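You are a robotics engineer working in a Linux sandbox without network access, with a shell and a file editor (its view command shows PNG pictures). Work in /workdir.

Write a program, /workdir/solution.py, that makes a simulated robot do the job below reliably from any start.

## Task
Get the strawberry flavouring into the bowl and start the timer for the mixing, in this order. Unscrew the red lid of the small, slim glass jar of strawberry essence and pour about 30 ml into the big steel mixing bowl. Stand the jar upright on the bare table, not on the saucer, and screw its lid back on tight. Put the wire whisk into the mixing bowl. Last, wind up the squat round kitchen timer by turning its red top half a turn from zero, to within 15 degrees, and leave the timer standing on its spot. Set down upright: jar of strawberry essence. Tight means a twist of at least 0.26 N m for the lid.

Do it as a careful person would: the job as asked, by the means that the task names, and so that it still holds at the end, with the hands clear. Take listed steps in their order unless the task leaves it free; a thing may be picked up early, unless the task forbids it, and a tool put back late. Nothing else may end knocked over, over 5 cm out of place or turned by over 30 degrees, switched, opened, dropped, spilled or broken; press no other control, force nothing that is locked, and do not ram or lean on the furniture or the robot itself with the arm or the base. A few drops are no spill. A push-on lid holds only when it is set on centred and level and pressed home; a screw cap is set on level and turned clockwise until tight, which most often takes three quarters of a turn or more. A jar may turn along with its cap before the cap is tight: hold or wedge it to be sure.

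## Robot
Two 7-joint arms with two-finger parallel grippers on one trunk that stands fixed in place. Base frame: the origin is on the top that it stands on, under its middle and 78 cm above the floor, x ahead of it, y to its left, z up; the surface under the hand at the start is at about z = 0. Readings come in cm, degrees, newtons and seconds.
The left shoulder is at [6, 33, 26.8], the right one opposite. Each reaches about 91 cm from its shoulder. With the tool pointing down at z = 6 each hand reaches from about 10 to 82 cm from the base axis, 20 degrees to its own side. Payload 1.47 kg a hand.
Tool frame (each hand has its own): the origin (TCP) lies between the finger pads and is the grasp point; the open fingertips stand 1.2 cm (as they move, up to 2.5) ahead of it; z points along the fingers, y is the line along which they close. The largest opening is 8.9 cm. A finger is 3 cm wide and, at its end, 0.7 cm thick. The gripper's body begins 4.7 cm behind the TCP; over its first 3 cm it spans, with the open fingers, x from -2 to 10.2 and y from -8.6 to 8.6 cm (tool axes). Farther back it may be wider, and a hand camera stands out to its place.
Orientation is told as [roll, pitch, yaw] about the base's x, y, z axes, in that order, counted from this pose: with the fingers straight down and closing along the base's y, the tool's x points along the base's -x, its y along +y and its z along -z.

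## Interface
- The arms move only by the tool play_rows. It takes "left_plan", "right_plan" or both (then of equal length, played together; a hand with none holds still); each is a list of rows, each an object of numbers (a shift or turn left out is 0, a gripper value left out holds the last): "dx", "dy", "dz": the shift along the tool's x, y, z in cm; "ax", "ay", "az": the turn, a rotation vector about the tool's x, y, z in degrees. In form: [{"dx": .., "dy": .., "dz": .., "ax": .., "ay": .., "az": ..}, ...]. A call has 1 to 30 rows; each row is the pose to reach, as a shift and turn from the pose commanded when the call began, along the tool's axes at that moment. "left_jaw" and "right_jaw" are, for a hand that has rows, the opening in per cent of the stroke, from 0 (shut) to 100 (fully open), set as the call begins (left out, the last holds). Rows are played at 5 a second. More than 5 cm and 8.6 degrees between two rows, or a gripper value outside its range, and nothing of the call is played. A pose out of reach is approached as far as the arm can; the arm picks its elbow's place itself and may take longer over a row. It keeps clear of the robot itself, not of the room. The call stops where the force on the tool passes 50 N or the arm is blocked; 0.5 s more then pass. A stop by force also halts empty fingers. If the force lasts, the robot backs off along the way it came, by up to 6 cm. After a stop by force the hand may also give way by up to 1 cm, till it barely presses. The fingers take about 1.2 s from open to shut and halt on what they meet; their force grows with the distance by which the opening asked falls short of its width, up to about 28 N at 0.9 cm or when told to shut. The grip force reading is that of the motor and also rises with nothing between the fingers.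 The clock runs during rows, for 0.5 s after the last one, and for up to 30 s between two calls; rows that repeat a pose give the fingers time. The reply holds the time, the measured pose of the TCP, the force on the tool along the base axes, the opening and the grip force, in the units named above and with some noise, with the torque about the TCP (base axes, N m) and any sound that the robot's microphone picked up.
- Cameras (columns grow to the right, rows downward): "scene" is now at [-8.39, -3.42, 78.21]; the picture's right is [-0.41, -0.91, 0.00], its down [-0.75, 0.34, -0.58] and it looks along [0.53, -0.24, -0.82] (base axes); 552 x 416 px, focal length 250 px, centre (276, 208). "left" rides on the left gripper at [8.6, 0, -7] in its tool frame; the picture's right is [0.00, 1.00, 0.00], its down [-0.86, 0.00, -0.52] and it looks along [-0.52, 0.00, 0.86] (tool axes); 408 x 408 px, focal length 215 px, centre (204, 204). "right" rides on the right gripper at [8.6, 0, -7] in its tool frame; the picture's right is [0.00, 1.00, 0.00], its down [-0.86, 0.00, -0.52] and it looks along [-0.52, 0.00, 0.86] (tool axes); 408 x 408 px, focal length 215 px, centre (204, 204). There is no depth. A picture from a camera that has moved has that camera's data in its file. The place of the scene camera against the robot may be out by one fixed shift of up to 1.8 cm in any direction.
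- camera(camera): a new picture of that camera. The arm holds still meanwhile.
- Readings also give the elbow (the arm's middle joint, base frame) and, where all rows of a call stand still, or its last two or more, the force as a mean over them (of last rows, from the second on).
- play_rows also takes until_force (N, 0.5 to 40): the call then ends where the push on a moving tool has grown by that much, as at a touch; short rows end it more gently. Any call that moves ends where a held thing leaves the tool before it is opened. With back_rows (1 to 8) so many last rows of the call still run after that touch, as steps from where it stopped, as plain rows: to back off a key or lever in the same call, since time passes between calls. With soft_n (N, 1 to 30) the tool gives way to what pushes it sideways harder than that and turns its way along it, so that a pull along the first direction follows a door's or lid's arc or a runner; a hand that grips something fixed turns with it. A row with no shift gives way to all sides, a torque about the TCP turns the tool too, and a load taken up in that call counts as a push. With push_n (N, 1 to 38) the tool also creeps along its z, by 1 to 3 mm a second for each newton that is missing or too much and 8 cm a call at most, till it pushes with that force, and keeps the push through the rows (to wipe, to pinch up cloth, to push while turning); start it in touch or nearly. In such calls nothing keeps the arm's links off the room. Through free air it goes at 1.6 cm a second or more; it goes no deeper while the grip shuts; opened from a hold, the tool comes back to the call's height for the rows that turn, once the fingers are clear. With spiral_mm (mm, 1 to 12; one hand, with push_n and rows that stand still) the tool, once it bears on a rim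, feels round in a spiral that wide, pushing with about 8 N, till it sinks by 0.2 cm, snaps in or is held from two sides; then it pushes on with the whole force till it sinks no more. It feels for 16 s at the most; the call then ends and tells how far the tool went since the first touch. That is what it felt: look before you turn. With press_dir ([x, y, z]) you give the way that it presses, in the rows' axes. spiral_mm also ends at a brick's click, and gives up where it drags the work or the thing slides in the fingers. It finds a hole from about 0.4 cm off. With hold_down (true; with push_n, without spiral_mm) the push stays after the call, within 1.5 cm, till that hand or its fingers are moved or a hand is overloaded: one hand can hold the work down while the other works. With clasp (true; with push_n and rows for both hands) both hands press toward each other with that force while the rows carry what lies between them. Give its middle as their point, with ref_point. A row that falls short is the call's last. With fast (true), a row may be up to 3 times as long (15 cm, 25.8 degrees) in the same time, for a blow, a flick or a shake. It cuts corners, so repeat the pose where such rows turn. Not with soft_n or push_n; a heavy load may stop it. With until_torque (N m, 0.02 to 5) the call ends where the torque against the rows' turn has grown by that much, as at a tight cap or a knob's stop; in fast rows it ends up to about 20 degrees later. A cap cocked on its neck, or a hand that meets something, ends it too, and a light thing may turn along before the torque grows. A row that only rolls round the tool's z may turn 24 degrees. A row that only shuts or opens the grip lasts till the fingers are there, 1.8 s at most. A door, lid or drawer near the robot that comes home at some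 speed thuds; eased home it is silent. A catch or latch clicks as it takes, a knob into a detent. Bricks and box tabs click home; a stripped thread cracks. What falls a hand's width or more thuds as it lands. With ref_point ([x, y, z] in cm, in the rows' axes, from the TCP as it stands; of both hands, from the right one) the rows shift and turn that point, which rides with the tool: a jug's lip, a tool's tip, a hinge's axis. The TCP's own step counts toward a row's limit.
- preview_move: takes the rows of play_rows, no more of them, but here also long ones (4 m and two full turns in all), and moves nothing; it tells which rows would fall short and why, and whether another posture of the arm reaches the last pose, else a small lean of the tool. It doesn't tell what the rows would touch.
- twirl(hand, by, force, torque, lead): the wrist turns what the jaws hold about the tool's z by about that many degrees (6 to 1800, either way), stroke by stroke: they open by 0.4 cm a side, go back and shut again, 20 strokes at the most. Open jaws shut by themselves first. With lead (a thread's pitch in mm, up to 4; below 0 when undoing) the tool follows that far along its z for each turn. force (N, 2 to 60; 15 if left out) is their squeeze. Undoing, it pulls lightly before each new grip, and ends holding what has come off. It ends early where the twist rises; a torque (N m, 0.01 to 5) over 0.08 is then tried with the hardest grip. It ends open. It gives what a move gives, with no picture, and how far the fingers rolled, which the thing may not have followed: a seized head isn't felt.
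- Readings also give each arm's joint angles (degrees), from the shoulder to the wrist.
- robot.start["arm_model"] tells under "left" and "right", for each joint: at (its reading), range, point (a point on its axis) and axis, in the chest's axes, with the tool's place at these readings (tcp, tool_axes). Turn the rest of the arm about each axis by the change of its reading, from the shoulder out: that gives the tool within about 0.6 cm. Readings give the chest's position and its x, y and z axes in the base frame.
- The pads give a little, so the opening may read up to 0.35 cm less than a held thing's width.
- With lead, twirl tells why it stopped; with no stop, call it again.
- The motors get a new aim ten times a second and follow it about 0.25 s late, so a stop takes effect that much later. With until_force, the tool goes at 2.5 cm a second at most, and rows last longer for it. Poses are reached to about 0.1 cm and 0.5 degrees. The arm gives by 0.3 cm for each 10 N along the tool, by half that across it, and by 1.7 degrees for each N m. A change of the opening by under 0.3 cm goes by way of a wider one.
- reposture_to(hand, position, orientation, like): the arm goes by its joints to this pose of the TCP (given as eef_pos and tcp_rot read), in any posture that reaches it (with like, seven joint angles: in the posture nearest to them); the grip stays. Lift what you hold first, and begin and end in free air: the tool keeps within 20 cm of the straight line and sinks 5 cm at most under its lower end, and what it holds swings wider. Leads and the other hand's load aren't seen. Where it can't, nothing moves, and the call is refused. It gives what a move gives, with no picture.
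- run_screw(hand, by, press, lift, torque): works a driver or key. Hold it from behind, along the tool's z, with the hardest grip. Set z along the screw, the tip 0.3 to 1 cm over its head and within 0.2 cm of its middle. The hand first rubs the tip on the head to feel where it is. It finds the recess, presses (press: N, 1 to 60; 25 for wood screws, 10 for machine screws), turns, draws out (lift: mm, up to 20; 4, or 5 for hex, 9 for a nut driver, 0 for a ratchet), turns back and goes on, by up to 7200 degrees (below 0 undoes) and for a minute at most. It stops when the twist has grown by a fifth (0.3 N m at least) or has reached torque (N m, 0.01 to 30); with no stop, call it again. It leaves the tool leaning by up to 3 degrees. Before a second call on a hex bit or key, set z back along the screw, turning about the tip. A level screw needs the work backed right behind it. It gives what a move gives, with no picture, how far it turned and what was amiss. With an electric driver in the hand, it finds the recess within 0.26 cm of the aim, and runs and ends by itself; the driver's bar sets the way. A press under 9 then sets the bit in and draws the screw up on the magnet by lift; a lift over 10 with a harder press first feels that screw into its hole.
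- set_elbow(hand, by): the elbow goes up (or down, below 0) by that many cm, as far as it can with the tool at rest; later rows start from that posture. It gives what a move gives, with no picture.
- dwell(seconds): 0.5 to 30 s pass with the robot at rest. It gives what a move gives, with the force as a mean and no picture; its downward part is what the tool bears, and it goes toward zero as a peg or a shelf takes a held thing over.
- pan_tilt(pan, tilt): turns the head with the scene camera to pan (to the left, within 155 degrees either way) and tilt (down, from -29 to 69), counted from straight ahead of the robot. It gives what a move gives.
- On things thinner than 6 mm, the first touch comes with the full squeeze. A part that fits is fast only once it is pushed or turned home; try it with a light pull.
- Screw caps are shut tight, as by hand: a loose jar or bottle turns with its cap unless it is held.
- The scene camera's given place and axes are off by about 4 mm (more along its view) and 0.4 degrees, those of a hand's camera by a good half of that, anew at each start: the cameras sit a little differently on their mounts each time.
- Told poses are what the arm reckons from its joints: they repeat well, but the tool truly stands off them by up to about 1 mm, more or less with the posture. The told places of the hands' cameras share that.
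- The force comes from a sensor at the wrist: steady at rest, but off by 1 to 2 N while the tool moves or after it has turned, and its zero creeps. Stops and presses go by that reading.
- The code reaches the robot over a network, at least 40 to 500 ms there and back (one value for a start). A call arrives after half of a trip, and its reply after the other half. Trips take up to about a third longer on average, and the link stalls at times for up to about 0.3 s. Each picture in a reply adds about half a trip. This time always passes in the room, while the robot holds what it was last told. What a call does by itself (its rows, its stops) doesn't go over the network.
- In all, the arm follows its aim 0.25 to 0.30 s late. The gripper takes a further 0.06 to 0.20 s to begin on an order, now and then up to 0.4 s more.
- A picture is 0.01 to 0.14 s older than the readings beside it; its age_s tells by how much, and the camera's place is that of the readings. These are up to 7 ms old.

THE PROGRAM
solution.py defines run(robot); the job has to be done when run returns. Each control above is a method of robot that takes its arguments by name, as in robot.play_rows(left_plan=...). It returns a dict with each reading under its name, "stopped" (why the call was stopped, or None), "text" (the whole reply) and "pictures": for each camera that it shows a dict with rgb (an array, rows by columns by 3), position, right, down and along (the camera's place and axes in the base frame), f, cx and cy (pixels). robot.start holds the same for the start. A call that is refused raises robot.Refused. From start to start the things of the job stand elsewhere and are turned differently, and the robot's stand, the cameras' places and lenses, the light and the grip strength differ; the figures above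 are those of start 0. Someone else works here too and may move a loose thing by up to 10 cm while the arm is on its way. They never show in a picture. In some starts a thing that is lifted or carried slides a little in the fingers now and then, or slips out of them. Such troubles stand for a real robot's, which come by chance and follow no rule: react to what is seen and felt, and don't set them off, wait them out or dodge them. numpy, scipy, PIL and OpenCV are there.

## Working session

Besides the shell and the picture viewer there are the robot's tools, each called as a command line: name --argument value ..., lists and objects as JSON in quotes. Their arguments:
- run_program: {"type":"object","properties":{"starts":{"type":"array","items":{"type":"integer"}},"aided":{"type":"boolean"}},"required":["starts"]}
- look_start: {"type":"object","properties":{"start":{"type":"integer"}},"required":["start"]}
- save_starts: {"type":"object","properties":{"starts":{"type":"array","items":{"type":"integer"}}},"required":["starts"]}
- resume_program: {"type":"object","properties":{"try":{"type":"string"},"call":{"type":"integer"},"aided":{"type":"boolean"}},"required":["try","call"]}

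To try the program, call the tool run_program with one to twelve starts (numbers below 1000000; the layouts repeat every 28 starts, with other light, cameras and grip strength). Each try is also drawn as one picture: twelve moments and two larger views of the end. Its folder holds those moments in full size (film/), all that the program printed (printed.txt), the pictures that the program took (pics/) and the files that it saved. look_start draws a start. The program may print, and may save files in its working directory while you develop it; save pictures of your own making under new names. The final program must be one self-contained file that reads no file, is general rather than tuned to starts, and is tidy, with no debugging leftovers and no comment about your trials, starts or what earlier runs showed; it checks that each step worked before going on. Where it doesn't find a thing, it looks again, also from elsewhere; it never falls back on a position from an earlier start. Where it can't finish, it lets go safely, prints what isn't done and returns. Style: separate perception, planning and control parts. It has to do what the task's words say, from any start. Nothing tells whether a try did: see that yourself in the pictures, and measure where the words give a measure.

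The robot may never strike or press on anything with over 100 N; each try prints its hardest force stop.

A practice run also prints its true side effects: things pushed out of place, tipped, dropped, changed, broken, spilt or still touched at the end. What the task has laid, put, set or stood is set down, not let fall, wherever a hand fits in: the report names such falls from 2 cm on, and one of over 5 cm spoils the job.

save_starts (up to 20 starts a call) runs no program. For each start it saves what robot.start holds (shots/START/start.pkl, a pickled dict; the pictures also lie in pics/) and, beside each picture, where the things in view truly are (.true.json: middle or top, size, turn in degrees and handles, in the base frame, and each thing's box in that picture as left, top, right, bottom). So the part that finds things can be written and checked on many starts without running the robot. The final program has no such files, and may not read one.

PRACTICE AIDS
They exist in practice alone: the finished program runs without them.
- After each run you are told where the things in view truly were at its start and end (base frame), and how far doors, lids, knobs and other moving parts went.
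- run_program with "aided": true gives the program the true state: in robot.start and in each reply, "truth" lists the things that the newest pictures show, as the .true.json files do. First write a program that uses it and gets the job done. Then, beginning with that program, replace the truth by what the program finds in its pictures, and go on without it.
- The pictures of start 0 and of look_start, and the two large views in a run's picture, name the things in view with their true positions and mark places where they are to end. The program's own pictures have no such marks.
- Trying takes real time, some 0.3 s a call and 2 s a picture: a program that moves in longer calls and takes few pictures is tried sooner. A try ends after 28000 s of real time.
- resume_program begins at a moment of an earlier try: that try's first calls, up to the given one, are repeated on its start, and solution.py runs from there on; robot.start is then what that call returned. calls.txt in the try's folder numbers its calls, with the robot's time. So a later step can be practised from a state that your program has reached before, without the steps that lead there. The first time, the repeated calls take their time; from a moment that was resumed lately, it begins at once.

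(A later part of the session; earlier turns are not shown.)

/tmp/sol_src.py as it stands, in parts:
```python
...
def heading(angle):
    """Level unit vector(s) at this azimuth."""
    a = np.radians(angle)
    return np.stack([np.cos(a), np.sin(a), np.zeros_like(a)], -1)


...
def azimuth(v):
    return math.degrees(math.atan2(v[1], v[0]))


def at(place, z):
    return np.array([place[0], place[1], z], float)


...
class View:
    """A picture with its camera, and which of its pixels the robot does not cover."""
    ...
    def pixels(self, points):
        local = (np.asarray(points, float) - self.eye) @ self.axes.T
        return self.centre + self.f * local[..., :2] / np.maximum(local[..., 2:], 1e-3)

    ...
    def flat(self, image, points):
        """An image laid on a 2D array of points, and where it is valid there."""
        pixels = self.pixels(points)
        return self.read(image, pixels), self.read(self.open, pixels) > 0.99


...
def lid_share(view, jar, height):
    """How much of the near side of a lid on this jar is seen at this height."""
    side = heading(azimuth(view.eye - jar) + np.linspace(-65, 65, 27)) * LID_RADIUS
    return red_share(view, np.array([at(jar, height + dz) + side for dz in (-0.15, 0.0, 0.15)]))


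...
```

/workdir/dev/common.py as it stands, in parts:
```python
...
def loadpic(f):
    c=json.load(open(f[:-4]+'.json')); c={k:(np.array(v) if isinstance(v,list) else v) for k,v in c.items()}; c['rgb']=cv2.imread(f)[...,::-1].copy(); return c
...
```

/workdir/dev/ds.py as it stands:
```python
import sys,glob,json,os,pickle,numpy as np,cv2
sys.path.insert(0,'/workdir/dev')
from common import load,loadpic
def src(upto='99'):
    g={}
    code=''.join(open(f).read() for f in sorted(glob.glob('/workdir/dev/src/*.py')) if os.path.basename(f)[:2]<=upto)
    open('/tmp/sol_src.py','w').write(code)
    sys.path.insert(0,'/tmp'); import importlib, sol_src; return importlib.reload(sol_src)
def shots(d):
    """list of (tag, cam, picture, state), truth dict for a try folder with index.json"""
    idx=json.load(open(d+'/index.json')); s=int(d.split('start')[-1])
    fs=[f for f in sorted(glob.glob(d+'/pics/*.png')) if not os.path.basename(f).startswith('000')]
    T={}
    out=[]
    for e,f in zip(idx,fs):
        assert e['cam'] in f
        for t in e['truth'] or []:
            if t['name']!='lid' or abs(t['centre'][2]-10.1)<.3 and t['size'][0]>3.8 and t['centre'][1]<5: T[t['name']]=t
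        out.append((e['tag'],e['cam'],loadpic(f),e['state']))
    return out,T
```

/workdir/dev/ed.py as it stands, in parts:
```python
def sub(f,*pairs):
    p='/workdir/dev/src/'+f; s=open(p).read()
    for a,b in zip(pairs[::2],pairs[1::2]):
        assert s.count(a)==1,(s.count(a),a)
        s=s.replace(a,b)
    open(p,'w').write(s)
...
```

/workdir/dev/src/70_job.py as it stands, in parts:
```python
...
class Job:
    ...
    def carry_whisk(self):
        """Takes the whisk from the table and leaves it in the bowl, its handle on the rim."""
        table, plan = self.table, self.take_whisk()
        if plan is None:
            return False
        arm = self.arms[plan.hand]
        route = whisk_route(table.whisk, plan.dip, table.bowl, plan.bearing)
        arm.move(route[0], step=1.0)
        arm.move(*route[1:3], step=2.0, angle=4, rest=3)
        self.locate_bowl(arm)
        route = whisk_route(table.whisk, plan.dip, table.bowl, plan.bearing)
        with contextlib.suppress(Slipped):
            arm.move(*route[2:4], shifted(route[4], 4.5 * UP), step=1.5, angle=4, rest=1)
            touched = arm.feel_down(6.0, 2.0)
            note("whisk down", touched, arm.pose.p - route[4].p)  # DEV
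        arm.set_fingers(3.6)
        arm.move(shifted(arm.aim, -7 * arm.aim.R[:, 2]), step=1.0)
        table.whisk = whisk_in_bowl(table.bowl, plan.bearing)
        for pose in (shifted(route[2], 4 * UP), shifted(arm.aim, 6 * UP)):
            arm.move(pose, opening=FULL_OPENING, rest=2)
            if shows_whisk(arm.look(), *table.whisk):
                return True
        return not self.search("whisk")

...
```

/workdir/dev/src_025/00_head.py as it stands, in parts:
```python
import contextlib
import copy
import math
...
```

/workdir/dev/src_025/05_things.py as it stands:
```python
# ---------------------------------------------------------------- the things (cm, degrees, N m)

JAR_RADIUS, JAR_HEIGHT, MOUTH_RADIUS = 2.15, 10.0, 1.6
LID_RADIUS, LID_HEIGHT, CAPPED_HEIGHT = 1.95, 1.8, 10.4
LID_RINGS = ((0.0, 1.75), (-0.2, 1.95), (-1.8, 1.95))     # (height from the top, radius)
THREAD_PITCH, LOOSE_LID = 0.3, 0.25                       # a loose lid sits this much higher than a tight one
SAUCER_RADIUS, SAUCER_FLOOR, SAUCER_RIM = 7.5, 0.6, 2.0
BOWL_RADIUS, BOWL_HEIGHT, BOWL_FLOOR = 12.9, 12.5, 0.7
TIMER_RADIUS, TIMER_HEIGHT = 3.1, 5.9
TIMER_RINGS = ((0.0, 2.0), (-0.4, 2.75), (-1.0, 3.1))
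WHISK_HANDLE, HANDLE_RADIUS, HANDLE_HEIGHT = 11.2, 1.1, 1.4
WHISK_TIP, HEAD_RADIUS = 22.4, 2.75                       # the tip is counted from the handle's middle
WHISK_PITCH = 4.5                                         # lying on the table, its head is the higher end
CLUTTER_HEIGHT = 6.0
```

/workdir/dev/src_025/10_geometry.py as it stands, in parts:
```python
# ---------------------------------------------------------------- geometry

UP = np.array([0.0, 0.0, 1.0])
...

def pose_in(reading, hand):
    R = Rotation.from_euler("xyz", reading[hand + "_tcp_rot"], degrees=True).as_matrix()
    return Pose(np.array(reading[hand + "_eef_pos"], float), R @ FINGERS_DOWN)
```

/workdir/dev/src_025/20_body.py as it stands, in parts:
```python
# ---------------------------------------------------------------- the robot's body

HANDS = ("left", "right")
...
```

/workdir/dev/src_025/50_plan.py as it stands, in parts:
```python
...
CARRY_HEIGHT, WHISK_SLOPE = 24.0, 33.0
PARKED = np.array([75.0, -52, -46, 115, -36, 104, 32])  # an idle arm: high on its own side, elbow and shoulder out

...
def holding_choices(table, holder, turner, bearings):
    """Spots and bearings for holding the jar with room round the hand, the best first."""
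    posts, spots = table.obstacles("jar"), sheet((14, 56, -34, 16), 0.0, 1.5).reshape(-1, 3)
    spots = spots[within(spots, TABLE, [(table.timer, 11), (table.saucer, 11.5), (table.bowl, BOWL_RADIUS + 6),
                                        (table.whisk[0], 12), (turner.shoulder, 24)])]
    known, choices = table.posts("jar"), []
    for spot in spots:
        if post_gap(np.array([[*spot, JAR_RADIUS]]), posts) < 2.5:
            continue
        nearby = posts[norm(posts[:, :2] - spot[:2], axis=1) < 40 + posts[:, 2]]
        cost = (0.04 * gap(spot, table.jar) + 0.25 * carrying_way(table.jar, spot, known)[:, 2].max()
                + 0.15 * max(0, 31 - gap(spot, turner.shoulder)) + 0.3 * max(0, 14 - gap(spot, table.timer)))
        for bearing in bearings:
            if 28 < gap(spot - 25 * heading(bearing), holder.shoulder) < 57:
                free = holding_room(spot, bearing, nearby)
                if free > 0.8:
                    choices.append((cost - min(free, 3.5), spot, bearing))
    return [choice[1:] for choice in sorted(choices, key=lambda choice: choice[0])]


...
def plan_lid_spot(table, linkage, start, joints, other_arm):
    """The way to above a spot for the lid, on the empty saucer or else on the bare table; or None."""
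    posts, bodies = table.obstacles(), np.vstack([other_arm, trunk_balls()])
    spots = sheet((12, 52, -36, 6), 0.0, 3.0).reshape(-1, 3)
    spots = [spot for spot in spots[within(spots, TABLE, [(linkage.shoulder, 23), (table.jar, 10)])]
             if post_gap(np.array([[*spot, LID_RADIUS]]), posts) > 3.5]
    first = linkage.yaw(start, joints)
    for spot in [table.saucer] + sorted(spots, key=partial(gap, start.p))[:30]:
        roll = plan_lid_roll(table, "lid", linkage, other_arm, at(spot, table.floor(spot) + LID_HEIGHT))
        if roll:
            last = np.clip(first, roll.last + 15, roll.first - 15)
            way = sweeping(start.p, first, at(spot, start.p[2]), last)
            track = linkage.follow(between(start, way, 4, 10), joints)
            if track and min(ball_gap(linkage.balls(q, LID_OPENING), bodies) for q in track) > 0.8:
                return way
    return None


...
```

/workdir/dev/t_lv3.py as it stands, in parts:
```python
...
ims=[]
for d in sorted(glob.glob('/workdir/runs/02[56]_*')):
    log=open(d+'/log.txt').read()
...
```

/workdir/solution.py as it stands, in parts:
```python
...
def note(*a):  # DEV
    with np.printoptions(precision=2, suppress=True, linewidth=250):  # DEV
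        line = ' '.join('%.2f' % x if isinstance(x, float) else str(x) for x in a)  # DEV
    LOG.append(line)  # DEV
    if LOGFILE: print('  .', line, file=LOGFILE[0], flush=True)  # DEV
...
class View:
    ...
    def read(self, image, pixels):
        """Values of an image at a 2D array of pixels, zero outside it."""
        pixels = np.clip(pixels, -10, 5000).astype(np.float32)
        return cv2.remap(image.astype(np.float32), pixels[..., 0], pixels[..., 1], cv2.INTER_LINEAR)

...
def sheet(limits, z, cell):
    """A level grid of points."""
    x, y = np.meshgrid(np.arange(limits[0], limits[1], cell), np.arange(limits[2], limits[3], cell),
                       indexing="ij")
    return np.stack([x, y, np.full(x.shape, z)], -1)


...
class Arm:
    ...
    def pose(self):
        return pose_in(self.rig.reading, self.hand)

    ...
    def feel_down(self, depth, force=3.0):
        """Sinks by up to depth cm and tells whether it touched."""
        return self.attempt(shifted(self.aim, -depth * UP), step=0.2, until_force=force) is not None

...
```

View /tmp/m.png

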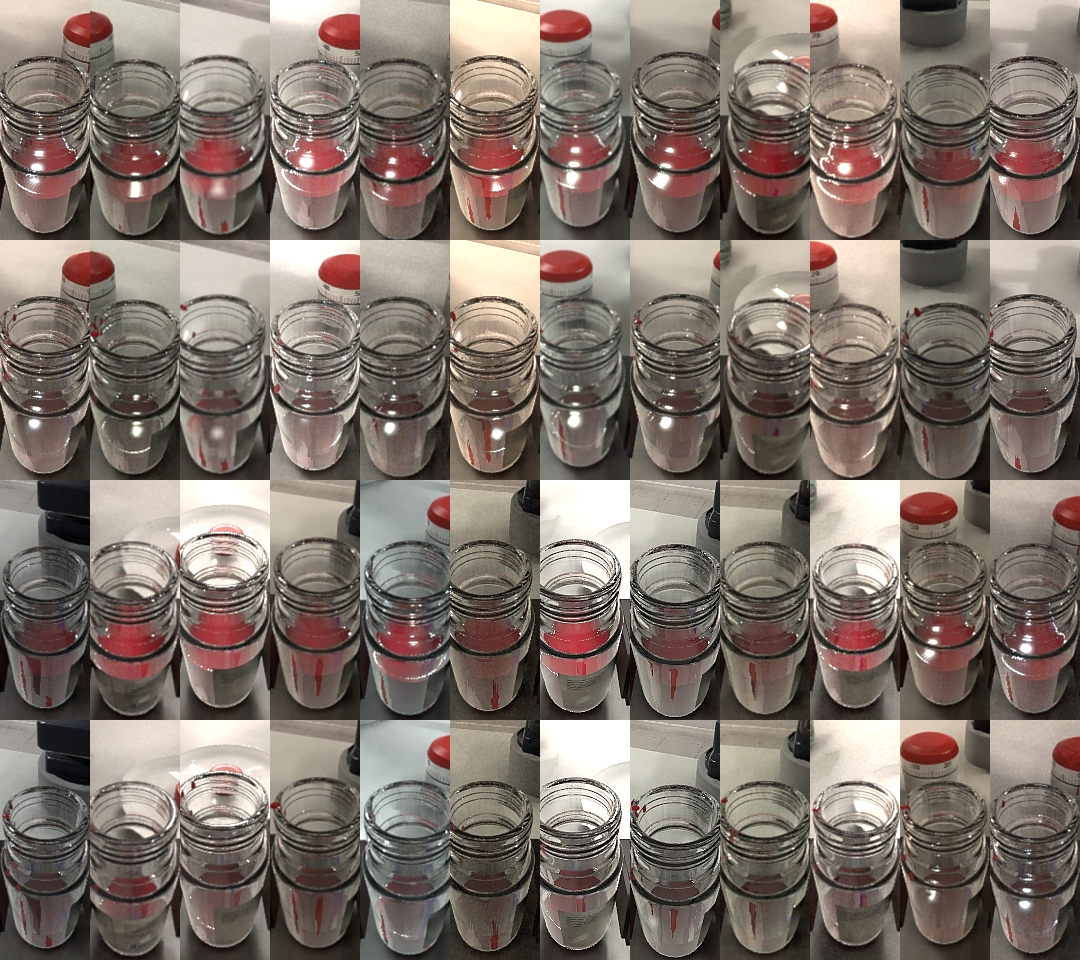

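```bash
cd /workdir/dev; cp -r src src_026; python - <<'E'
from ed import *
sub('00_head.py','import contextlib\n','''"""Pours strawberry essence into the mixing bowl, shuts its jar, puts the whisk into the bowl and winds the timer.

The parts, from top to bottom:
  models      the sizes of the things, geometry, and the robot's body
  perception  finds the things in the pictures and keeps track of them (View, Table)
  planning    chooses hands, spots and postures with room to move (plan_...)
  control     moves the arms (Arm, Rig) and does the steps, each with its check and its way to try again (Job)

Lengths are in cm, angles in degrees, forces in N and twists in N m, all in the base frame unless said otherwise.
"""

import contextlib
''')
sub('05_things.py','the things (cm, degrees, N m)','models: the things')
sub('10_geometry.py','- geometry\n','- models: geometry\n',"- the robot's body\n" if False else 'def pose_in(','def pose_in(')
sub('20_body.py',"- the robot's body\n","- models: the robot's body\n")
sub('50_plan.py','''PARKED = np''','''SHARED_AREA = (14.0, 56.0, -34.0, 16.0)     # x and y limits of what both hands reach
LID_AREA = (12.0, 52.0, -36.0, 6.0)         # and of what the right hand reaches beside the holding arm
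PARKED = np''','sheet((14, 56, -34, 16), 0.0','sheet(SHARED_AREA, 0.0','sheet((12, 52, -36, 6), 0.0','sheet(LID_AREA, 0.0')
sub('70_job.py','''            touched = arm.feel_down(6.0, 2.0)
            note("whisk down", touched, arm.pose.p - route[4].p)  # DEV
''','''            arm.feel_down(6.0, 2.0)
            note("whisk down", arm.pose.p - route[4].p)  # DEV
''')
E
cat > tidy.py <<'E'
import re,ast,sys
p='/workdir/solution.py'; s=open(p).read()
s=re.sub(r'\n+(# -{20,} )',r'\n\n\n\1',s) 
s=re.sub(r'\n{4,}','\n\n\n',s)
open(p,'w').write(s)
for i,l in enumerate(s.split('\n'),1):
    if len(l)>120 or l.rstrip()!=l or 'note(' in l or 'DEV' in l: print('line',i,len(l),l[:80])
t=ast.parse(s)
names=[n.id for n in ast.walk(t) if isinstance(n,ast.Name) and isinstance(n.ctx,ast.Load)]+[n.attr for n in ast.walk(t) if isinstance(n,ast.Attribute) and isinstance(n.ctx,ast.Load)]
for n in ast.walk(t):
    if isinstance(n,(ast.FunctionDef,ast.ClassDef)) and n.name not in names and not n.name.startswith('__') and n.name!='run': print('unused def',n.name)
    if isinstance(n,ast.FunctionDef):
        st={x.id for x in ast.walk(n) if isinstance(x,ast.Name) and isinstance(x.ctx,ast.Store)}|{a.arg for a in n.args.args}
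        ld={x.id for x in ast.walk(n) if isinstance(x,ast.Name) and isinstance(x.ctx,ast.Load)}
        if st-ld-{'_','self'}: print('unused local',n.name,st-ld-{'_','self'})
for n in t.body:
    if isinstance(n,ast.Assign):
        for x in ast.walk(n):
            if isinstance(x,ast.Name) and isinstance(x.ctx,ast.Store) and x.id not in names: print('unused const',x.id)
    if isinstance(n,(ast.Import,ast.ImportFrom)):
        for a in n.names:
            if (a.asname or a.name) not in names: print('unused import',a.name)
E
sed -i 's|grep -v .# DEV\$. > solution.py;|grep -v "# DEV$" > solution.py; python dev/tidy.py;|' build.sh; cat build.sh; ./build.sh final; sed -n 1,50p ../solution.py; grep -n "^# ---" ../solution.py
```

```text
#!/bin/bash
# build.sh dev | final
cd /workdir
if [ "$1" = final ]; then cat dev/src/*.py | grep -v "# DEV$" > solution.py; python dev/tidy.py; else cat dev/src/*.py dev/wrap.py > solution.py; fi
python -m py_compile solution.py && wc -l solution.py
1768 solution.py
"""Pours strawberry essence into the mixing bowl, shuts its jar, puts the whisk into the bowl and winds the timer.

The parts, from top to bottom:
  models      the sizes of the things, geometry, and the robot's body
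  perception  finds the things in the pictures and keeps track of them (View, Table)
  planning    chooses hands, spots and postures with room to move (plan_...)
  control     moves the arms (Arm, Rig) and does the steps, each with its check and its way to try again (Job)

Lengths are in cm, angles in degrees, forces in N and twists in N m, all in the base frame unless said otherwise.
"""

import contextlib
import copy
import math
from collections import namedtuple
from functools import partial

import cv2
import numpy as np
from numpy.linalg import norm
from scipy import ndimage, optimize
from scipy.spatial.transform import Rotation


# ---------------------------------------------------------------- models: the things

JAR_RADIUS, JAR_HEIGHT, MOUTH_RADIUS = 2.15, 10.0, 1.6
LID_RADIUS, LID_HEIGHT, CAPPED_HEIGHT = 1.95, 1.8, 10.4
LID_RINGS = ((0.0, 1.75), (-0.2, 1.95), (-1.8, 1.95))     # (height from the top, radius)
THREAD_PITCH, LOOSE_LID = 0.3, 0.25                       # a loose lid sits this much higher than a tight one
SAUCER_RADIUS, SAUCER_FLOOR, SAUCER_RIM = 7.5, 0.6, 2.0
BOWL_RADIUS, BOWL_HEIGHT, BOWL_FLOOR = 12.9, 12.5, 0.7
TIMER_RADIUS, TIMER_HEIGHT = 3.1, 5.9
TIMER_RINGS = ((0.0, 2.0), (-0.4, 2.75), (-1.0, 3.1))
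WHISK_HANDLE, HANDLE_RADIUS, HANDLE_HEIGHT = 11.2, 1.1, 1.4
WHISK_TIP, HEAD_RADIUS = 22.4, 2.75                       # the tip is counted from the handle's middle
WHISK_PITCH = 4.5                                         # lying on the table, its head is the higher end
CLUTTER_HEIGHT = 6.0


# ---------------------------------------------------------------- models: geometry

UP = np.array([0.0, 0.0, 1.0])
FINGERS_DOWN = np.diag([-1.0, 1.0, -1.0])
Pose = namedtuple("Pose", "p R")


class Trouble(Exception):
    """A step did not work out; the message says what was seen or felt."""

25:# ---------------------------------------------------------------- models: the things
41:# ---------------------------------------------------------------- models: geometry
138:# ---------------------------------------------------------------- models: the robot's body
277:# ---------------------------------------------------------------- perception
722:# ---------------------------------------------------------------- planning
1021:# ---------------------------------------------------------------- control: arms
1214:# ---------------------------------------------------------------- control: the job
```

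run_program --starts '[134,135,136,138,139,141,142,143,144,145,146,159]'

```text
start 134: the program ran to its end; ended at 436 s after 205 calls; force stops 0; side effects: none; picture: runs/027_start134/film.png
truly, at the start (base frame, cm): jar of strawberry essence middle [35.0, -24.6, 5.6], turned -90.0 degrees; steel mixing bowl middle [59.0, -16.6, 6.3], turned -90.0 degrees; work table top [37.0, 25.0, 0.0], turned -90.0 degrees; whisk middle [60.0, 10.6, 2.7], turned 0.0 degrees; dial middle [18.7, -13.0, 4.8], turned to 0.0 degrees (shut 0.0, open 355.0); lid middle [35.0, -24.6, 10.1], turned -90.0 degrees; saucer middle [35.0, -24.6, 1.0], turned -90.0 degrees; rose middle [44.8, -36.2, 4.0], turned -90.0 degrees; leafy cutting middle [44.9, -39.3, 4.3], turned -90.0 degrees; kitchen timer middle [18.7, -13.0, 1.7], turned -163.0 degrees; small glass middle [45.0, -37.0, 2.3], turned -90.0 degrees; lid middle [75.5, 16.4, 26.8], turned -90.0 degrees; sieve middle [41.6, 24.0, 2.7], turned -146.0 degrees
truly, at the end (base frame, cm): jar of strawberry essence middle [30.7, -3.9, 5.0], turned -86.0 degrees; steel mixing bowl middle [59.1, -16.6, 6.3], turned -90.0 degrees; work table top [37.0, 25.0, 0.0], turned -90.0 degrees; whisk middle [54.0, -15.1, 9.9], turned -8.0 degrees; dial middle [18.2, -13.1, 4.8], turned to 176.3 degrees (shut 0.0, open 355.0); lid middle [30.7, -3.9, 9.5], turned -139.0 degrees; rose middle [44.8, -36.2, 4.0], turned -90.0 degrees; leafy cutting middle [44.9, -39.3, 4.3], turned -90.0 degrees; kitchen timer middle [18.2, -13.1, 1.7], turned -168.0 degrees; small glass middle [45.0, -37.0, 2.3], turned -90.0 degrees; saucer middle [35.0, -24.6, 1.0], turned -90.0 degrees
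truly, parts that move: dial turns from 0 (shut) to 355 (open) degrees: 0 at the start, 0 to 176.8 on the way, 176.3 at the end

start 135: the program ran to its end; ended at 426 s after 208 calls; force stops 0; side effects: none; picture: runs/027_start135/film.png
truly, at the start (base frame, cm): jar of strawberry essence middle [30.0, -18.0, 5.6], turned -90.0 degrees; steel mixing bowl middle [56.3, -13.3, 6.3], turned -7.0 degrees; work table top [37.0, 25.0, 0.0], turned -90.0 degrees; whisk middle [54.9, 17.2, 2.7], turned 0.0 degrees; dial middle [10.6, 11.0, 4.8], turned to 0.0 degrees (shut 0.0, open 355.0); lid middle [30.0, -18.0, 10.1], turned -90.0 degrees; lid middle [70.5, 23.0, 26.8], turned -90.0 degrees; saucer middle [30.0, -18.0, 1.0], turned -90.0 degrees; rose middle [44.8, -36.2, 4.0], turned -90.0 degrees
truly, at the end (base frame, cm): jar of strawberry essence middle [23.0, -4.1, 5.0], turned -90.0 degrees; steel mixing bowl middle [56.3, -13.3, 6.3], turned -6.0 degrees; whisk middle [50.9, -12.6, 9.7], turned -4.0 degrees; dial middle [10.5, 11.0, 4.8], turned to 182.7 degrees (shut 0.0, open 355.0); lid middle [23.0, -4.1, 9.5], turned -145.0 degrees; kitchen timer middle [10.5, 11.0, 1.7], turned -4.0 degrees; sieve middle [36.6, 30.6, 2.7], turned -146.0 degrees; lid middle [70.5, 23.0, 26.8], turned -90.0 degrees; spoon middle [40.0, 56.5, 0.9], turned 6.0 degrees
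truly, parts that move: dial turns from 0 (shut) to 355 (open) degrees: 0 at the start, 0 to 183.2 on the way, 182.7 at the end

start 136: the program ran to its end; ended at 461 s after 225 calls; force stops 0; side effects: none; picture: runs/027_start136/film.png
truly, at the start (base frame, cm): jar of strawberry essence middle [26.1, -23.0, 5.6], turned -90.0 degrees; steel mixing bowl middle [61.2, -20.6, 6.3], turned -90.0 degrees; work table top [32.0, 20.0, 0.0], turned -90.0 degrees; whisk middle [51.1, 12.2, 2.7], turned 0.0 degrees; dial middle [41.2, -12.2, 4.8], turned to 0.0 degrees (shut 0.0, open 355.0); lid middle [26.1, -23.0, 10.1], turned -90.0 degrees; rose middle [39.8, -41.2, 4.0], turned -90.0 degrees; leafy cutting middle [39.9, -44.3, 4.3], turned -90.0 degrees; lid middle [66.6, 18.0, 26.8], turned -90.0 degrees; small glass middle [40.0, -42.0, 2.3], turned -90.0 degrees; saucer middle [26.1, -23.0, 1.0], turned -90.0 degrees; kitchen timer middle [41.2, -12.2, 1.7], turned 159.0 degrees; sieve middle [32.8, 25.6, 2.7], turned -146.0 degrees
truly, at the end (base frame, cm): jar of strawberry essence middle [23.2, -5.5, 5.0], turned -86.0 degrees; steel mixing bowl middle [61.2, -20.6, 6.3], turned -90.0 degrees; work table top [32.0, 20.0, 0.0], turned -90.0 degrees; whisk middle [57.2, -23.9, 9.9], turned 37.0 degrees; dial middle [41.2, -12.3, 4.8], turned to 179.2 degrees (shut 0.0, open 355.0); lid middle [23.2, -5.5, 9.5], turned -142.0 degrees; kitchen timer middle [41.2, -12.3, 1.7], turned 157.0 degrees; lid middle [66.6, 18.0, 26.8], turned -90.0 degrees; sieve middle [32.8, 25.6, 2.7], turned -146.0 degrees; lid middle [65.1, 38.0, 9.5], turned -85.0 degrees; glass plate middle [37.4, 27.4, 1.1], turned -90.0 degrees; saucer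 middle [26.1, -23.0, 1.0], turned -90.0 degrees; spoon middle [36.1, 51.5, 0.9], turned 6.0 degrees; lid middle [67.6, 30.0, 9.5], turned -100.0 degrees; pastry brush middle [56.1, 42.0, 0.6], turned -90.0 degrees; rose middle [39.8, -41.2, 4.0], turned -90.0 degrees
truly, parts that move: dial turns from 0 (shut) to 355 (open) degrees: 0 at the start, 0 to 179.8 on the way, 179.2 at the end

start 138: the program ran to its end; ended at 407 s after 206 calls; force stops 0; side effects: none; picture: runs/027_start138/film.png
truly, at the start (base frame, cm): jar of strawberry essence middle [35.0, -23.2, 5.6], turned -90.0 degrees; steel mixing bowl middle [61.2, -16.3, 6.3], turned 172.0 degrees; work table top [37.0, 25.0, 0.0], turned -90.0 degrees; whisk middle [60.0, 12.1, 2.7], turned 0.0 degrees; dial middle [32.2, -10.1, 4.8], turned to 0.0 degrees (shut 0.0, open 355.0); lid middle [35.0, -23.2, 10.1], turned -90.0 degrees; rose middle [44.8, -36.2, 4.0], turned -90.0 degrees; leafy cutting middle [44.9, -39.3, 4.3], turned -90.0 degrees; saucer middle [35.0, -23.2, 1.0], turned -90.0 degrees; small glass middle [45.0, -37.0, 2.3], turned -90.0 degrees; lid middle [75.5, 17.8, 26.8], turned -90.0 degrees; kitchen timer middle [32.2, -10.1, 1.7], turned -110.0 degrees
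truly, at the end (base frame, cm): jar of strawberry essence middle [14.1, -3.9, 5.0], turned -85.0 degrees; steel mixing bowl middle [61.2, -16.3, 6.3], turned 172.0 degrees; whisk middle [55.9, -17.5, 9.8], turned 16.0 degrees; dial middle [31.9, -10.2, 4.8], turned to 180.0 degrees (shut 0.0, open 355.0); lid middle [14.1, -3.9, 9.5], turned -67.0 degrees; kitchen timer middle [31.9, -10.2, 1.7], turned -112.0 degrees; saucer middle [35.0, -23.2, 1.0], turned -90.0 degrees; sieve middle [41.6, 25.4, 2.7], turned -146.0 degrees; glass plate middle [46.2, 27.2, 1.1], turned -90.0 degrees; spoon middle [45.0, 51.3, 0.9], turned 6.0 degrees; rose middle [44.8, -36.2, 4.0], turned -90.0 degrees; lid middle [75.5, 17.8, 26.8], turned -90.0 degrees; leafy cutting middle [44.9, -39.3, 4.3], turned -90.0 degrees; measuring cup middle [26.9, 63.5, 2.9], turned 106.0 degrees; teaspoon middle [48.0, 58.3, 0.7], turned -6.0 degrees; lid middle [74.0, 37.8, 9.5], turned -85.0 degrees
truly, parts that move: dial turns from 0 (shut) to 355 (open) degrees: 0 at the start, 0 to 180.5 on the way, 180 at the end

start 139: the program ran to its end; ended at 501 s after 233 calls; force stops 0; side effects: none; picture: runs/027_start139/film.png
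truly, at the start (base frame, cm): jar of strawberry essence middle [35.0, -23.0, 5.6], turned -90.0 degrees; steel mixing bowl middle [62.9, -17.5, 6.3], turned -87.0 degrees; work table top [37.0, 25.0, 0.0], turned -90.0 degrees; whisk middle [60.0, 12.3, 2.7], turned 0.0 degrees; dial middle [22.8, 0.8, 4.8], turned to 0.0 degrees (shut 0.0, open 355.0); lid middle [35.0, -23.0, 10.1], turned -90.0 degrees; rose middle [44.8, -36.2, 4.0], turned -90.0 degrees; saucer middle [35.0, -23.0, 1.0], turned -90.0 degrees; leafy cutting middle [44.9, -39.3, 4.3], turned -90.0 degrees; lid middle [75.5, 18.0, 26.8], turned -90.0 degrees; small glass middle [45.0, -37.0, 2.3], turned -90.0 degrees; sieve middle [41.6, 25.6, 2.7], turned -146.0 degrees; kitchen timer middle [22.8, 0.8, 1.7], turned 109.0 degrees
truly, at the end (base frame, cm): jar of strawberry essence middle [33.5, -7.1, 5.0], turned -91.0 degrees; steel mixing bowl middle [62.9, -17.5, 6.3], turned -87.0 degrees; work table top [37.0, 25.0, 0.0], turned -90.0 degrees; whisk middle [57.8, -18.8, 9.7], turned 14.0 degrees; dial middle [22.3, 0.6, 4.8], turned to 174.1 degrees (shut 0.0, open 355.0); lid middle [33.5, -7.1, 9.5], turned -124.0 degrees; kitchen timer middle [22.3, 0.6, 1.7], turned 102.0 degrees; sieve middle [41.6, 25.6, 2.7], turned -146.0 degrees; glass plate middle [46.2, 27.4, 1.1], turned -90.0 degrees; spoon middle [45.0, 51.5, 0.9], turned 6.0 degrees; lid middle [75.5, 18.0, 26.8], turned -90.0 degrees; egg middle [27.5, 58.6, 3.1], turned -87.0 degrees; saucer middle [35.0, -23.0, 1.0], turned -90.0 degrees; measuring cup middle [26.9, 63.7, 2.9], turned 106.0 degrees; teaspoon middle [48.0, 58.5, 0.7], turned -6.0 degrees; lid middle [74.0, 38.0, 9.5], turned -85.0 degrees
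truly, parts that move: dial turns from 0 (shut) to 355 (open) degrees: 0 at the start, 0 to 175.7 on the way, 174.1 at the end

start 141: the program ran to its end; ended at 514 s after 217 calls; force stops 0; side effects: none; picture: runs/027_start141/film.png
truly, at the start (base frame, cm): jar of strawberry essence middle [30.5, -18.0, 5.6], turned -90.0 degrees; steel mixing bowl middle [54.5, -10.0, 6.3], turned -90.0 degrees; work table top [37.0, 25.0, 0.0], turned -90.0 degrees; whisk middle [55.5, 17.2, 2.7], turned 0.0 degrees; dial middle [13.2, -15.4, 4.8], turned to 0.0 degrees (shut 0.0, open 355.0); lid middle [30.5, -18.0, 10.1], turned -90.0 degrees; rose middle [44.8, -36.2, 4.0], turned -90.0 degrees; leafy cutting middle [44.9, -39.3, 4.3], turned -90.0 degrees; lid middle [71.0, 23.0, 26.8], turned -90.0 degrees; small glass middle [45.0, -37.0, 2.3], turned -90.0 degrees; saucer middle [30.5, -18.0, 1.0], turned -90.0 degrees; sieve middle [37.1, 30.6, 2.7], turned -146.0 degrees; glass plate middle [41.7, 32.4, 1.1], turned -90.0 degrees
truly, at the end (base frame, cm): jar of strawberry essence middle [21.3, -4.1, 5.0], turned -91.0 degrees; steel mixing bowl middle [54.5, -10.0, 6.3], turned -90.0 degrees; work table top [37.0, 25.0, 0.0], turned -90.0 degrees; whisk middle [49.1, -9.8, 9.8], turned -1.0 degrees; dial middle [13.1, -15.3, 4.8], turned to 180.3 degrees (shut 0.0, open 355.0); lid middle [21.3, -4.1, 9.5], turned -147.0 degrees; rose middle [44.8, -36.2, 4.0], turned -90.0 degrees; leafy cutting middle [44.9, -39.3, 4.3], turned -90.0 degrees; kitchen timer middle [13.1, -15.3, 1.7], turned -50.0 degrees; saucer middle [30.5, -18.0, 1.0], turned -90.0 degrees
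truly, parts that move: dial turns from 0 (shut) to 355 (open) degrees: 0 at the start, 0 to 181.1 on the way, 180.3 at the end

start 142: the program ran to its end; ended at 470 s after 203 calls; force stops 0; side effects: none; picture: runs/027_start142/film.png
truly, at the start (base frame, cm): jar of strawberry essence middle [32.7, -23.0, 5.6], turned -90.0 degrees; steel mixing bowl middle [56.7, -15.0, 6.3], turned -90.0 degrees; work table top [32.0, 20.0, 0.0], turned -90.0 degrees; whisk middle [57.6, 12.2, 2.7], turned 0.0 degrees; dial middle [29.1, -8.0, 4.8], turned to 0.0 degrees (shut 0.0, open 355.0); lid middle [32.7, -23.0, 10.1], turned -90.0 degrees; lid middle [73.2, 18.0, 26.8], turned -90.0 degrees
truly, at the end (base frame, cm): jar of strawberry essence middle [14.0, 1.9, 5.0], turned -91.0 degrees; steel mixing bowl middle [56.7, -15.0, 6.3], turned -90.0 degrees; work table top [32.0, 20.0, 0.0], turned -90.0 degrees; whisk middle [52.0, -17.8, 9.8], turned 19.0 degrees; dial middle [29.0, -8.0, 4.8], turned to 181.8 degrees (shut 0.0, open 355.0); lid middle [14.0, 1.9, 9.5], turned -116.0 degrees; kitchen timer middle [29.0, -8.0, 1.7], turned 120.0 degrees; sieve middle [39.3, 25.6, 2.7], turned -146.0 degrees; saucer middle [32.7, -23.0, 1.0], turned -90.0 degrees; glass plate middle [43.9, 27.4, 1.1], turned -90.0 degrees; lid middle [73.2, 18.0, 26.8], turned -90.0 degrees; spoon middle [42.7, 51.5, 0.9], turned 6.0 degrees; lid middle [71.7, 38.0, 9.5], turned -85.0 degrees; egg middle [25.2, 58.6, 3.1], turned -87.0 degrees; pastry brush middle [62.7, 42.0, 0.6], turned -90.0 degrees; measuring cup middle [24.6, 63.7, 2.9], turned 106.0 degrees
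truly, parts that move: dial turns from 0 (shut) to 355 (open) degrees: 0 at the start, 0 to 182.4 on the way, 181.8 at the end

start 143: the program ran to its end; ended at 442 s after 220 calls; force stops 0; side effects: none; picture: runs/027_start143/film.png
truly, at the start (base frame, cm): jar of strawberry essence middle [33.3, -18.0, 5.6], turned -90.0 degrees; steel mixing bowl middle [63.1, -18.3, 6.3], turned 1.0 degrees; work table top [32.0, 25.0, 0.0], turned -90.0 degrees; whisk middle [58.3, 17.2, 2.7], turned 0.0 degrees; dial middle [18.1, -3.9, 4.8], turned to 0.0 degrees (shut 0.0, open 355.0); lid middle [33.3, -18.0, 10.1], turned -90.0 degrees; kitchen timer middle [18.1, -3.9, 1.7], turned -179.0 degrees; lid middle [73.8, 23.0, 26.8], turned -90.0 degrees; saucer middle [33.3, -18.0, 1.0], turned -90.0 degrees; sieve middle [40.0, 30.6, 2.7], turned -146.0 degrees; glass plate middle [44.6, 32.4, 1.1], turned -90.0 degrees; rose middle [39.8, -36.2, 4.0], turned -90.0 degrees
truly, at the end (base frame, cm): jar of strawberry essence middle [32.2, -2.4, 5.0], turned -87.0 degrees; steel mixing bowl middle [63.1, -18.3, 6.3], turned 1.0 degrees; work table top [32.0, 25.0, 0.0], turned -90.0 degrees; whisk middle [57.9, -17.0, 9.8], turned -11.0 degrees; dial middle [18.0, -4.0, 4.8], turned to 180.3 degrees (shut 0.0, open 355.0); lid middle [32.2, -2.4, 9.5], turned -84.0 degrees; rose middle [39.8, -36.2, 4.0], turned -90.0 degrees; leafy cutting middle [39.9, -39.3, 4.3], turned -90.0 degrees; kitchen timer middle [18.0, -4.0, 1.7], turned 179.0 degrees; small glass middle [40.0, -37.0, 2.3], turned -90.0 degrees; saucer middle [33.3, -18.0, 1.0], turned -90.0 degrees
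truly, parts that move: dial turns from 0 (shut) to 355 (open) degrees: 0 at the start, 0 to 182.1 on the way, 180.3 at the end

start 144: the program ran to its end; ended at 416 s after 206 calls; force stops 0; side effects: none; picture: runs/027_start144/film.png
truly, at the start (base frame, cm): jar of strawberry essence middle [35.0, -26.6, 5.6], turned -90.0 degrees; steel mixing bowl middle [64.3, -19.0, 6.3], turned -4.0 degrees; work table top [37.0, 20.0, 0.0], turned -90.0 degrees; whisk middle [60.0, 8.6, 2.7], turned 0.0 degrees; dial middle [13.7, -4.1, 4.8], turned to 0.0 degrees (shut 0.0, open 355.0); lid middle [35.0, -26.6, 10.1], turned -90.0 degrees; lid middle [75.5, 14.4, 26.8], turned -90.0 degrees; sieve middle [41.6, 22.0, 2.7], turned -146.0 degrees; saucer middle [35.0, -26.6, 1.0], turned -90.0 degrees; rose middle [44.8, -41.2, 4.0], turned -90.0 degrees; glass plate middle [46.2, 23.8, 1.1], turned -90.0 degrees; leafy cutting middle [44.9, -44.3, 4.3], turned -90.0 degrees
truly, at the end (base frame, cm): jar of strawberry essence middle [28.7, -5.6, 5.0], turned -85.0 degrees; steel mixing bowl middle [64.3, -19.0, 6.3], turned -4.0 degrees; whisk middle [59.1, -20.6, 9.7], turned 13.0 degrees; dial middle [13.5, -4.0, 4.8], turned to 178.2 degrees (shut 0.0, open 355.0); lid middle [28.7, -5.6, 9.5], turned -147.0 degrees; kitchen timer middle [13.5, -4.0, 1.7], turned 175.0 degrees; rose middle [44.8, -41.2, 4.0], turned -90.0 degrees; leafy cutting middle [44.9, -44.3, 4.3], turned -90.0 degrees; small glass middle [45.0, -42.0, 2.3], turned -90.0 degrees; saucer middle [35.0, -26.6, 1.0], turned -90.0 degrees
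truly, parts that move: dial turns from 0 (shut) to 355 (open) degrees: 0 at the start, 0 to 178.8 on the way, 178.2 at the end

start 145: the program ran to its end; ended at 463 s after 226 calls; force stops 0; side effects: none; picture: runs/027_start145/film.png
truly, at the start (base frame, cm): jar of strawberry essence middle [35.0, -24.3, 5.6], turned -90.0 degrees; steel mixing bowl middle [59.0, -16.3, 6.3], turned -90.0 degrees; work table top [37.0, 25.0, 0.0], turned -90.0 degrees; whisk middle [60.0, 11.0, 2.7], turned 0.0 degrees; dial middle [41.0, -8.6, 4.8], turned to 0.0 degrees (shut 0.0, open 355.0); lid middle [35.0, -24.3, 10.1], turned -90.0 degrees; rose middle [44.8, -36.2, 4.0], turned -90.0 degrees; leafy cutting middle [44.9, -39.3, 4.3], turned -90.0 degrees; saucer middle [35.0, -24.3, 1.0], turned -90.0 degrees; kitchen timer middle [41.0, -8.6, 1.7], turned -172.0 degrees; small glass middle [45.0, -37.0, 2.3], turned -90.0 degrees; sieve middle [41.6, 24.3, 2.7], turned -146.0 degrees
truly, at the end (base frame, cm): jar of strawberry essence middle [21.5, -5.5, 5.0], turned -90.0 degrees; steel mixing bowl middle [59.0, -16.3, 6.3], turned -90.0 degrees; work table top [37.0, 25.0, 0.0], turned -90.0 degrees; whisk middle [54.9, -19.2, 10.0], turned 43.0 degrees; dial middle [41.0, -8.7, 4.8], turned to 178.9 degrees (shut 0.0, open 355.0); lid middle [21.5, -5.5, 9.5], turned -139.0 degrees; kitchen timer middle [41.0, -8.7, 1.7], turned -174.0 degrees; sieve middle [41.6, 24.3, 2.7], turned -146.0 degrees; saucer middle [35.0, -24.3, 1.0], turned -90.0 degrees; glass plate middle [46.2, 26.1, 1.1], turned -90.0 degrees; rose middle [44.8, -36.2, 4.0], turned -90.0 degrees; spoon middle [45.0, 50.2, 0.9], turned 6.0 degrees;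 egg middle [27.5, 57.3, 3.1], turned -87.0 degrees; leafy cutting middle [44.9, -39.3, 4.3], turned -90.0 degrees; lid middle [75.5, 16.7, 26.8], turned -90.0 degrees; measuring cup middle [26.9, 62.4, 2.9], turned 106.0 degrees
truly, parts that move: dial turns from 0 (shut) to 355 (open) degrees: 0 at the start, 0 to 179.4 on the way, 178.9 at the end

start 146: the program ran to its end; ended at 286 s after 138 calls; force stops 0; side effects: none; picture: runs/027_start146/film.png
truly, at the start (base frame, cm): jar of strawberry essence middle [35.0, -21.7, 5.6], turned -90.0 degrees; steel mixing bowl middle [69.4, -16.3, 6.3], turned 77.0 degrees; work table top [37.0, 25.0, 0.0], turned -90.0 degrees; whisk middle [60.0, 13.6, 2.7], turned 0.0 degrees; dial middle [18.8, -9.3, 4.8], turned to 0.0 degrees (shut 0.0, open 355.0); lid middle [35.0, -21.7, 10.1], turned -90.0 degrees; sieve middle [41.6, 26.9, 2.7], turned -146.0 degrees; glass plate middle [46.2, 28.7, 1.1], turned -90.0 degrees; rose middle [44.8, -36.2, 4.0], turned -90.0 degrees; saucer middle [35.0, -21.7, 1.0], turned -90.0 degrees; kitchen timer middle [18.8, -9.3, 1.7], turned -58.0 degrees; leafy cutting middle [44.9, -39.3, 4.3], turned -90.0 degrees
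truly, at the end (base frame, cm): jar of strawberry essence middle [32.0, -2.5, 5.0], turned -85.0 degrees; steel mixing bowl middle [69.4, -16.3, 6.3], turned 77.0 degrees; whisk middle [60.0, 13.6, 2.7], turned 0.0 degrees; dial middle [18.8, -9.3, 4.8], turned to 0.0 degrees (shut 0.0, open 355.0); lid middle [32.0, -2.5, 9.8], turned 109.0 degrees; rose middle [44.8, -36.2, 4.0], turned -90.0 degrees; leafy cutting middle [44.9, -39.3, 4.3], turned -90.0 degrees; kitchen timer middle [18.8, -9.3, 1.7], turned -58.0 degrees; small glass middle [45.0, -37.0, 2.3], turned -90.0 degrees; saucer middle [35.0, -21.7, 1.0], turned -90.0 degrees
truly, parts that move: dial turns from 0 (shut) to 355 (open) degrees: 0 at the start, 0 to 0 on the way, 0 at the end
Stopped: no room to pick up the lid. Not done: screw the lid on; put the whisk into the bowl; wind the timer.

start 159: the program ran to its end; ended at 496 s after 252 calls; force stops 0; side effects: none; picture: runs/027_start159/film.png
truly, at the start (base frame, cm): jar of strawberry essence middle [26.8, -23.0, 5.6], turned -90.0 degrees; steel mixing bowl middle [60.9, -22.2, 6.3], turned -89.0 degrees; work table top [32.0, 20.0, 0.0], turned -90.0 degrees; whisk middle [51.7, 12.2, 2.7], turned 0.0 degrees; dial middle [7.6, -19.2, 4.8], turned to 0.0 degrees (shut 0.0, open 355.0); lid middle [67.3, 18.0, 26.8], turned -90.0 degrees; rose middle [39.8, -41.2, 4.0], turned -90.0 degrees; leafy cutting middle [39.9, -44.3, 4.3], turned -90.0 degrees; lid middle [26.8, -23.0, 10.1], turned -90.0 degrees; small glass middle [40.0, -42.0, 2.3], turned -90.0 degrees; sunflower oil bottle middle [67.3, 18.0, 13.7], turned -90.0 degrees; dish of oil middle [63.8, 5.0, 2.3], turned -90.0 degrees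; saucer middle [26.8, -23.0, 1.0], turned -90.0 degrees
truly, at the end (base frame, cm): jar of strawberry essence middle [24.6, -7.0, 5.0], turned -94.0 degrees; steel mixing bowl middle [60.9, -22.2, 6.3], turned -89.0 degrees; work table top [32.0, 20.0, 0.0], turned -90.0 degrees; whisk middle [55.7, -23.1, 9.8], turned 10.0 degrees; dial middle [7.8, -19.2, 4.8], turned to 175.6 degrees (shut 0.0, open 355.0); lid middle [24.6, -7.0, 9.5], turned -99.0 degrees; rose middle [39.8, -41.2, 4.0], turned -90.0 degrees; kitchen timer middle [7.8, -19.2, 1.7], turned -28.0 degrees; leafy cutting middle [39.9, -44.3, 4.3], turned -90.0 degrees; saucer middle [26.8, -23.0, 1.0], turned -90.0 degrees
truly, parts that move: dial turns from 0 (shut) to 355 (open) degrees: 0 at the start, 0 to 176.8 on the way, 175.6 at the end
```

```bash
cd /workdir; head -3 runs/027_start146/calls.txt | cut -c1-200; tail -42 runs/027_start146/calls.txt | cut -c1-150; ls runs/027_start146/pics | grep png | tail -22 | tr '\n' ' '
```

```text
1 1.6 s reposture_to
2 2.7 s play_rows
3 4.2 s reposture_to
97 203.2 s play_rows
98 209.8 s play_rows
99 211.3 s play_rows
100 212.8 s play_rows
101 215.0 s play_rows
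102 215.1 s camera
103 221.5 s reposture_to
104 227.6 s play_rows
105 228.6 s play_rows
106 228.8 s camera
107 231.0 s play_rows
108 231.1 s camera
109 234.7 s play_rows
110 234.8 s camera
111 237.2 s play_rows
112 239.2 s play_rows
113 244.9 s play_rows
114 246.4 s play_rows
115 249.1 s play_rows
116 251.9 s play_rows
117 253.2 s play_rows
118 254.6 s play_rows
119 254.8 s camera
120 256.3 s play_rows
121 257.6 s play_rows
122 259.9 s play_rows
123 260.0 s camera
124 262.2 s play_rows
125 265.9 s reposture_to
126 270.1 s reposture_to
127 271.2 s play_rows
128 271.3 s camera
129 271.6 s camera
130 275.5 s reposture_to
131 276.6 s play_rows
132 276.7 s camera
133 278.2 s play_rows
134 280.3 s reposture_to
135 281.4 s play_rows
136 282.9 s play_rows
137 284.8 s play_rows
138 286.2 s play_rows
057_right.png 059_right.png 061_right.png 101_left.png 102_left.png 107_right.png 108_scene.png 112_left.png 113_right.png 114_scene.png 119_right.png 120_right.png 121_scene.png 128_left.png 133_right.png 135_right.png 138_right.png 148_left.png 152_left.png 158_right.png 159_scene.png 162_right.png 
```

```bash
cd /workdir; rm -f /tmp/m.png; cat > dev/raw.py <<'E'
"""raw.py cols scale run_start name name ..."""
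import sys,cv2,numpy as np
cols,sc=int(sys.argv[1]),float(sys.argv[2]); d='/workdir/runs/'+sys.argv[3].replace('_','_start'); ims=[]
for n in sys.argv[4:]:
    im=cv2.resize(cv2.imread(f'{d}/pics/{n}.png'),None,fx=sc,fy=sc,interpolation=cv2.INTER_AREA); cv2.putText(im,n,(3,14),0,0.5,(0,255,255),1); ims.append(im)
H=max(i.shape[0] for i in ims); W=max(i.shape[1] for i in ims); rows=-(-len(ims)//cols)
out=np.zeros((rows*H,cols*W,3),np.uint8)
for k,im in enumerate(ims): out[k//cols*H:k//cols*H+im.shape[0],k%cols*W:k%cols*W+im.shape[1]]=im
cv2.imwrite('/tmp/m.png',out)
E
python dev/raw.py 3 1 027_146 101_left 128_left 148_left 152_left 158_right 162_right
```

```text
(no output)
```

View /tmp/m.png

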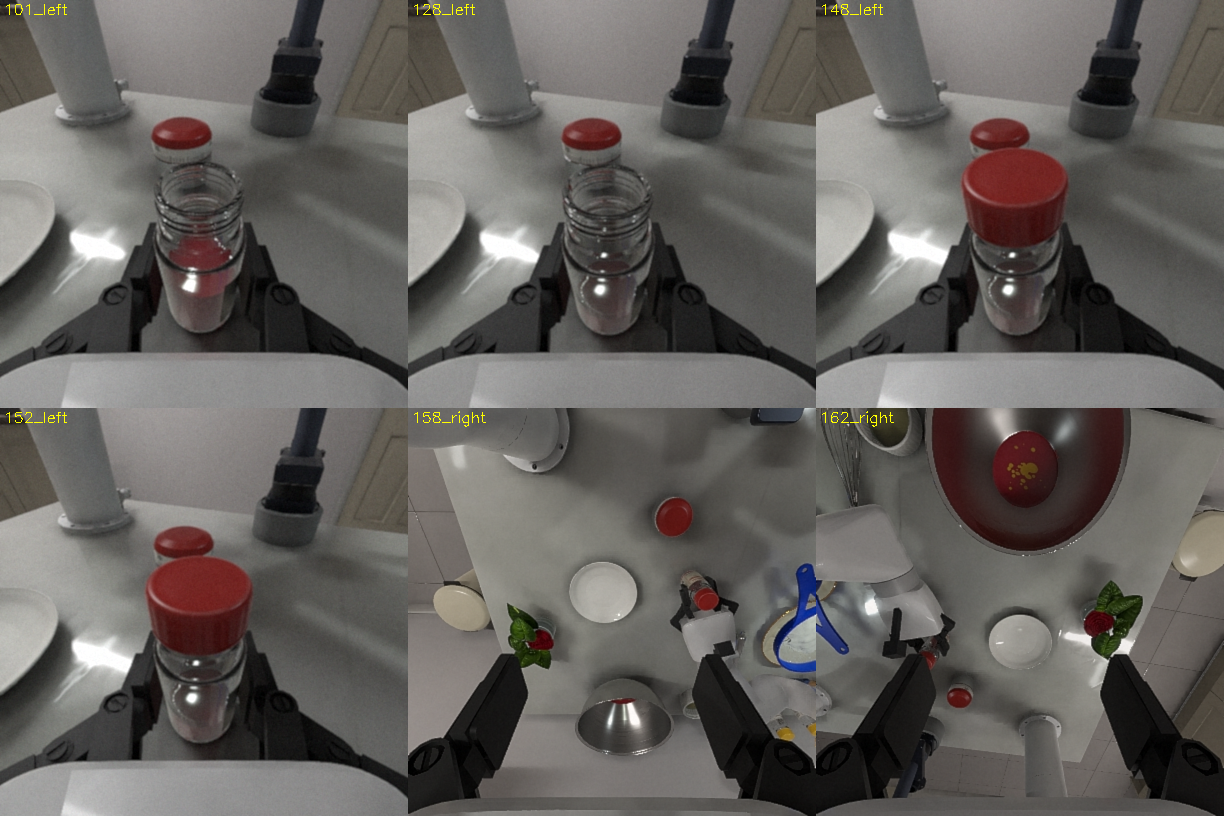

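```bash
cd /workdir/dev; export OMP_NUM_THREADS=1; cat common.py | head -20; cat > t_on.py <<'E'
from ds import *
S=src('59'); np.set_printoptions(precision=2,suppress=True,linewidth=220)
d='/workdir/runs/027_start146/pics/'
for n in ('101_left','148_left','152_left'):
    p=loadpic(d+n+'.png'); v=S.View(p,np.zeros((0,4))); jar=np.array([32.0,-2.5,10.4])
    side=S.heading(S.azimuth(v.eye-jar)+np.linspace(-65,65,9))*S.LID_RADIUS
    print(n,[S.lid_share(v,jar,10+dz) for dz in (-0.6,0.25)])
    for dz in (-0.6,0.25):
        pts=np.array([S.at(jar,10+dz)+side]); print('  ',v.flat(v.redness,pts)[0][0], p['rgb'][tuple(v.pixels(pts)[0,4].astype(int)[::-1])], v.pixels(pts)[0,4])
E
python t_on.py
```

```text
import pickle, json, numpy as np, cv2, glob, os
def load(s):
    st=pickle.load(open(f'/workdir/shots/{s}/start.pkl','rb'))
    th={}
    allth=[]
    for c in ['scene','left','right']:
        j=json.load(open(f'/workdir/shots/{s}/pics/000_{c}.true.json'))
        allth=j['things']
    return st, allth
def project(c,P):
    d=np.asarray(P,float)-np.asarray(c['position']); z=d@np.asarray(c['along'])
    return np.stack([c['cx']+c['f']*(d@np.asarray(c['right']))/z, c['cy']+c['f']*(d@np.asarray(c['down']))/z],-1)
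def loadpic(f):
    c=json.load(open(f[:-4]+'.json')); c={k:(np.array(v) if isinstance(v,list) else v) for k,v in c.items()}; c['rgb']=cv2.imread(f)[...,::-1].copy(); return c
def sample(c,P,interp=cv2.INTER_CUBIC):
    uv=(project(c,P)-0.5).astype(np.float32)
    return cv2.remap(c['rgb'],uv[...,0],uv[...,1],interp)
101_left [0.25925925925925924, 0.012345679012345678]
   [-0.01 -0.01 -0.    0.17  0.26  0.06 -0.    0.   -0.01] [98 39 44] [200.84 247.93]
   [-0.02 -0.01 -0.01  0.01  0.1  -0.01 -0.01 -0.02 -0.01] [70 52 49] [200.56 230.25]
148_left [0.25925925925925924, 0.7160493827160493]
   [ 0.1   0.13  0.21  0.1   0.05 -0.   -0.01 -0.01 -0.01] [53 42 40] [203.35 248.22]
   [ 0.08  0.18  0.36  0.31  0.32  0.39  0.17 -0.   -0.01] [57 19 20] [203.36 230.61]
152_left [0.25925925925925924, 0.7160493827160493]
   [ 0.09  0.11  0.19  0.11  0.05 -0.01 -0.   -0.01 -0.02] [56 45 43] [203.16 248.13]
   [ 0.06  0.15  0.32  0.33  0.33  0.37  0.18 -0.   -0.02] [58 19 18] [203.15 230.52]
```

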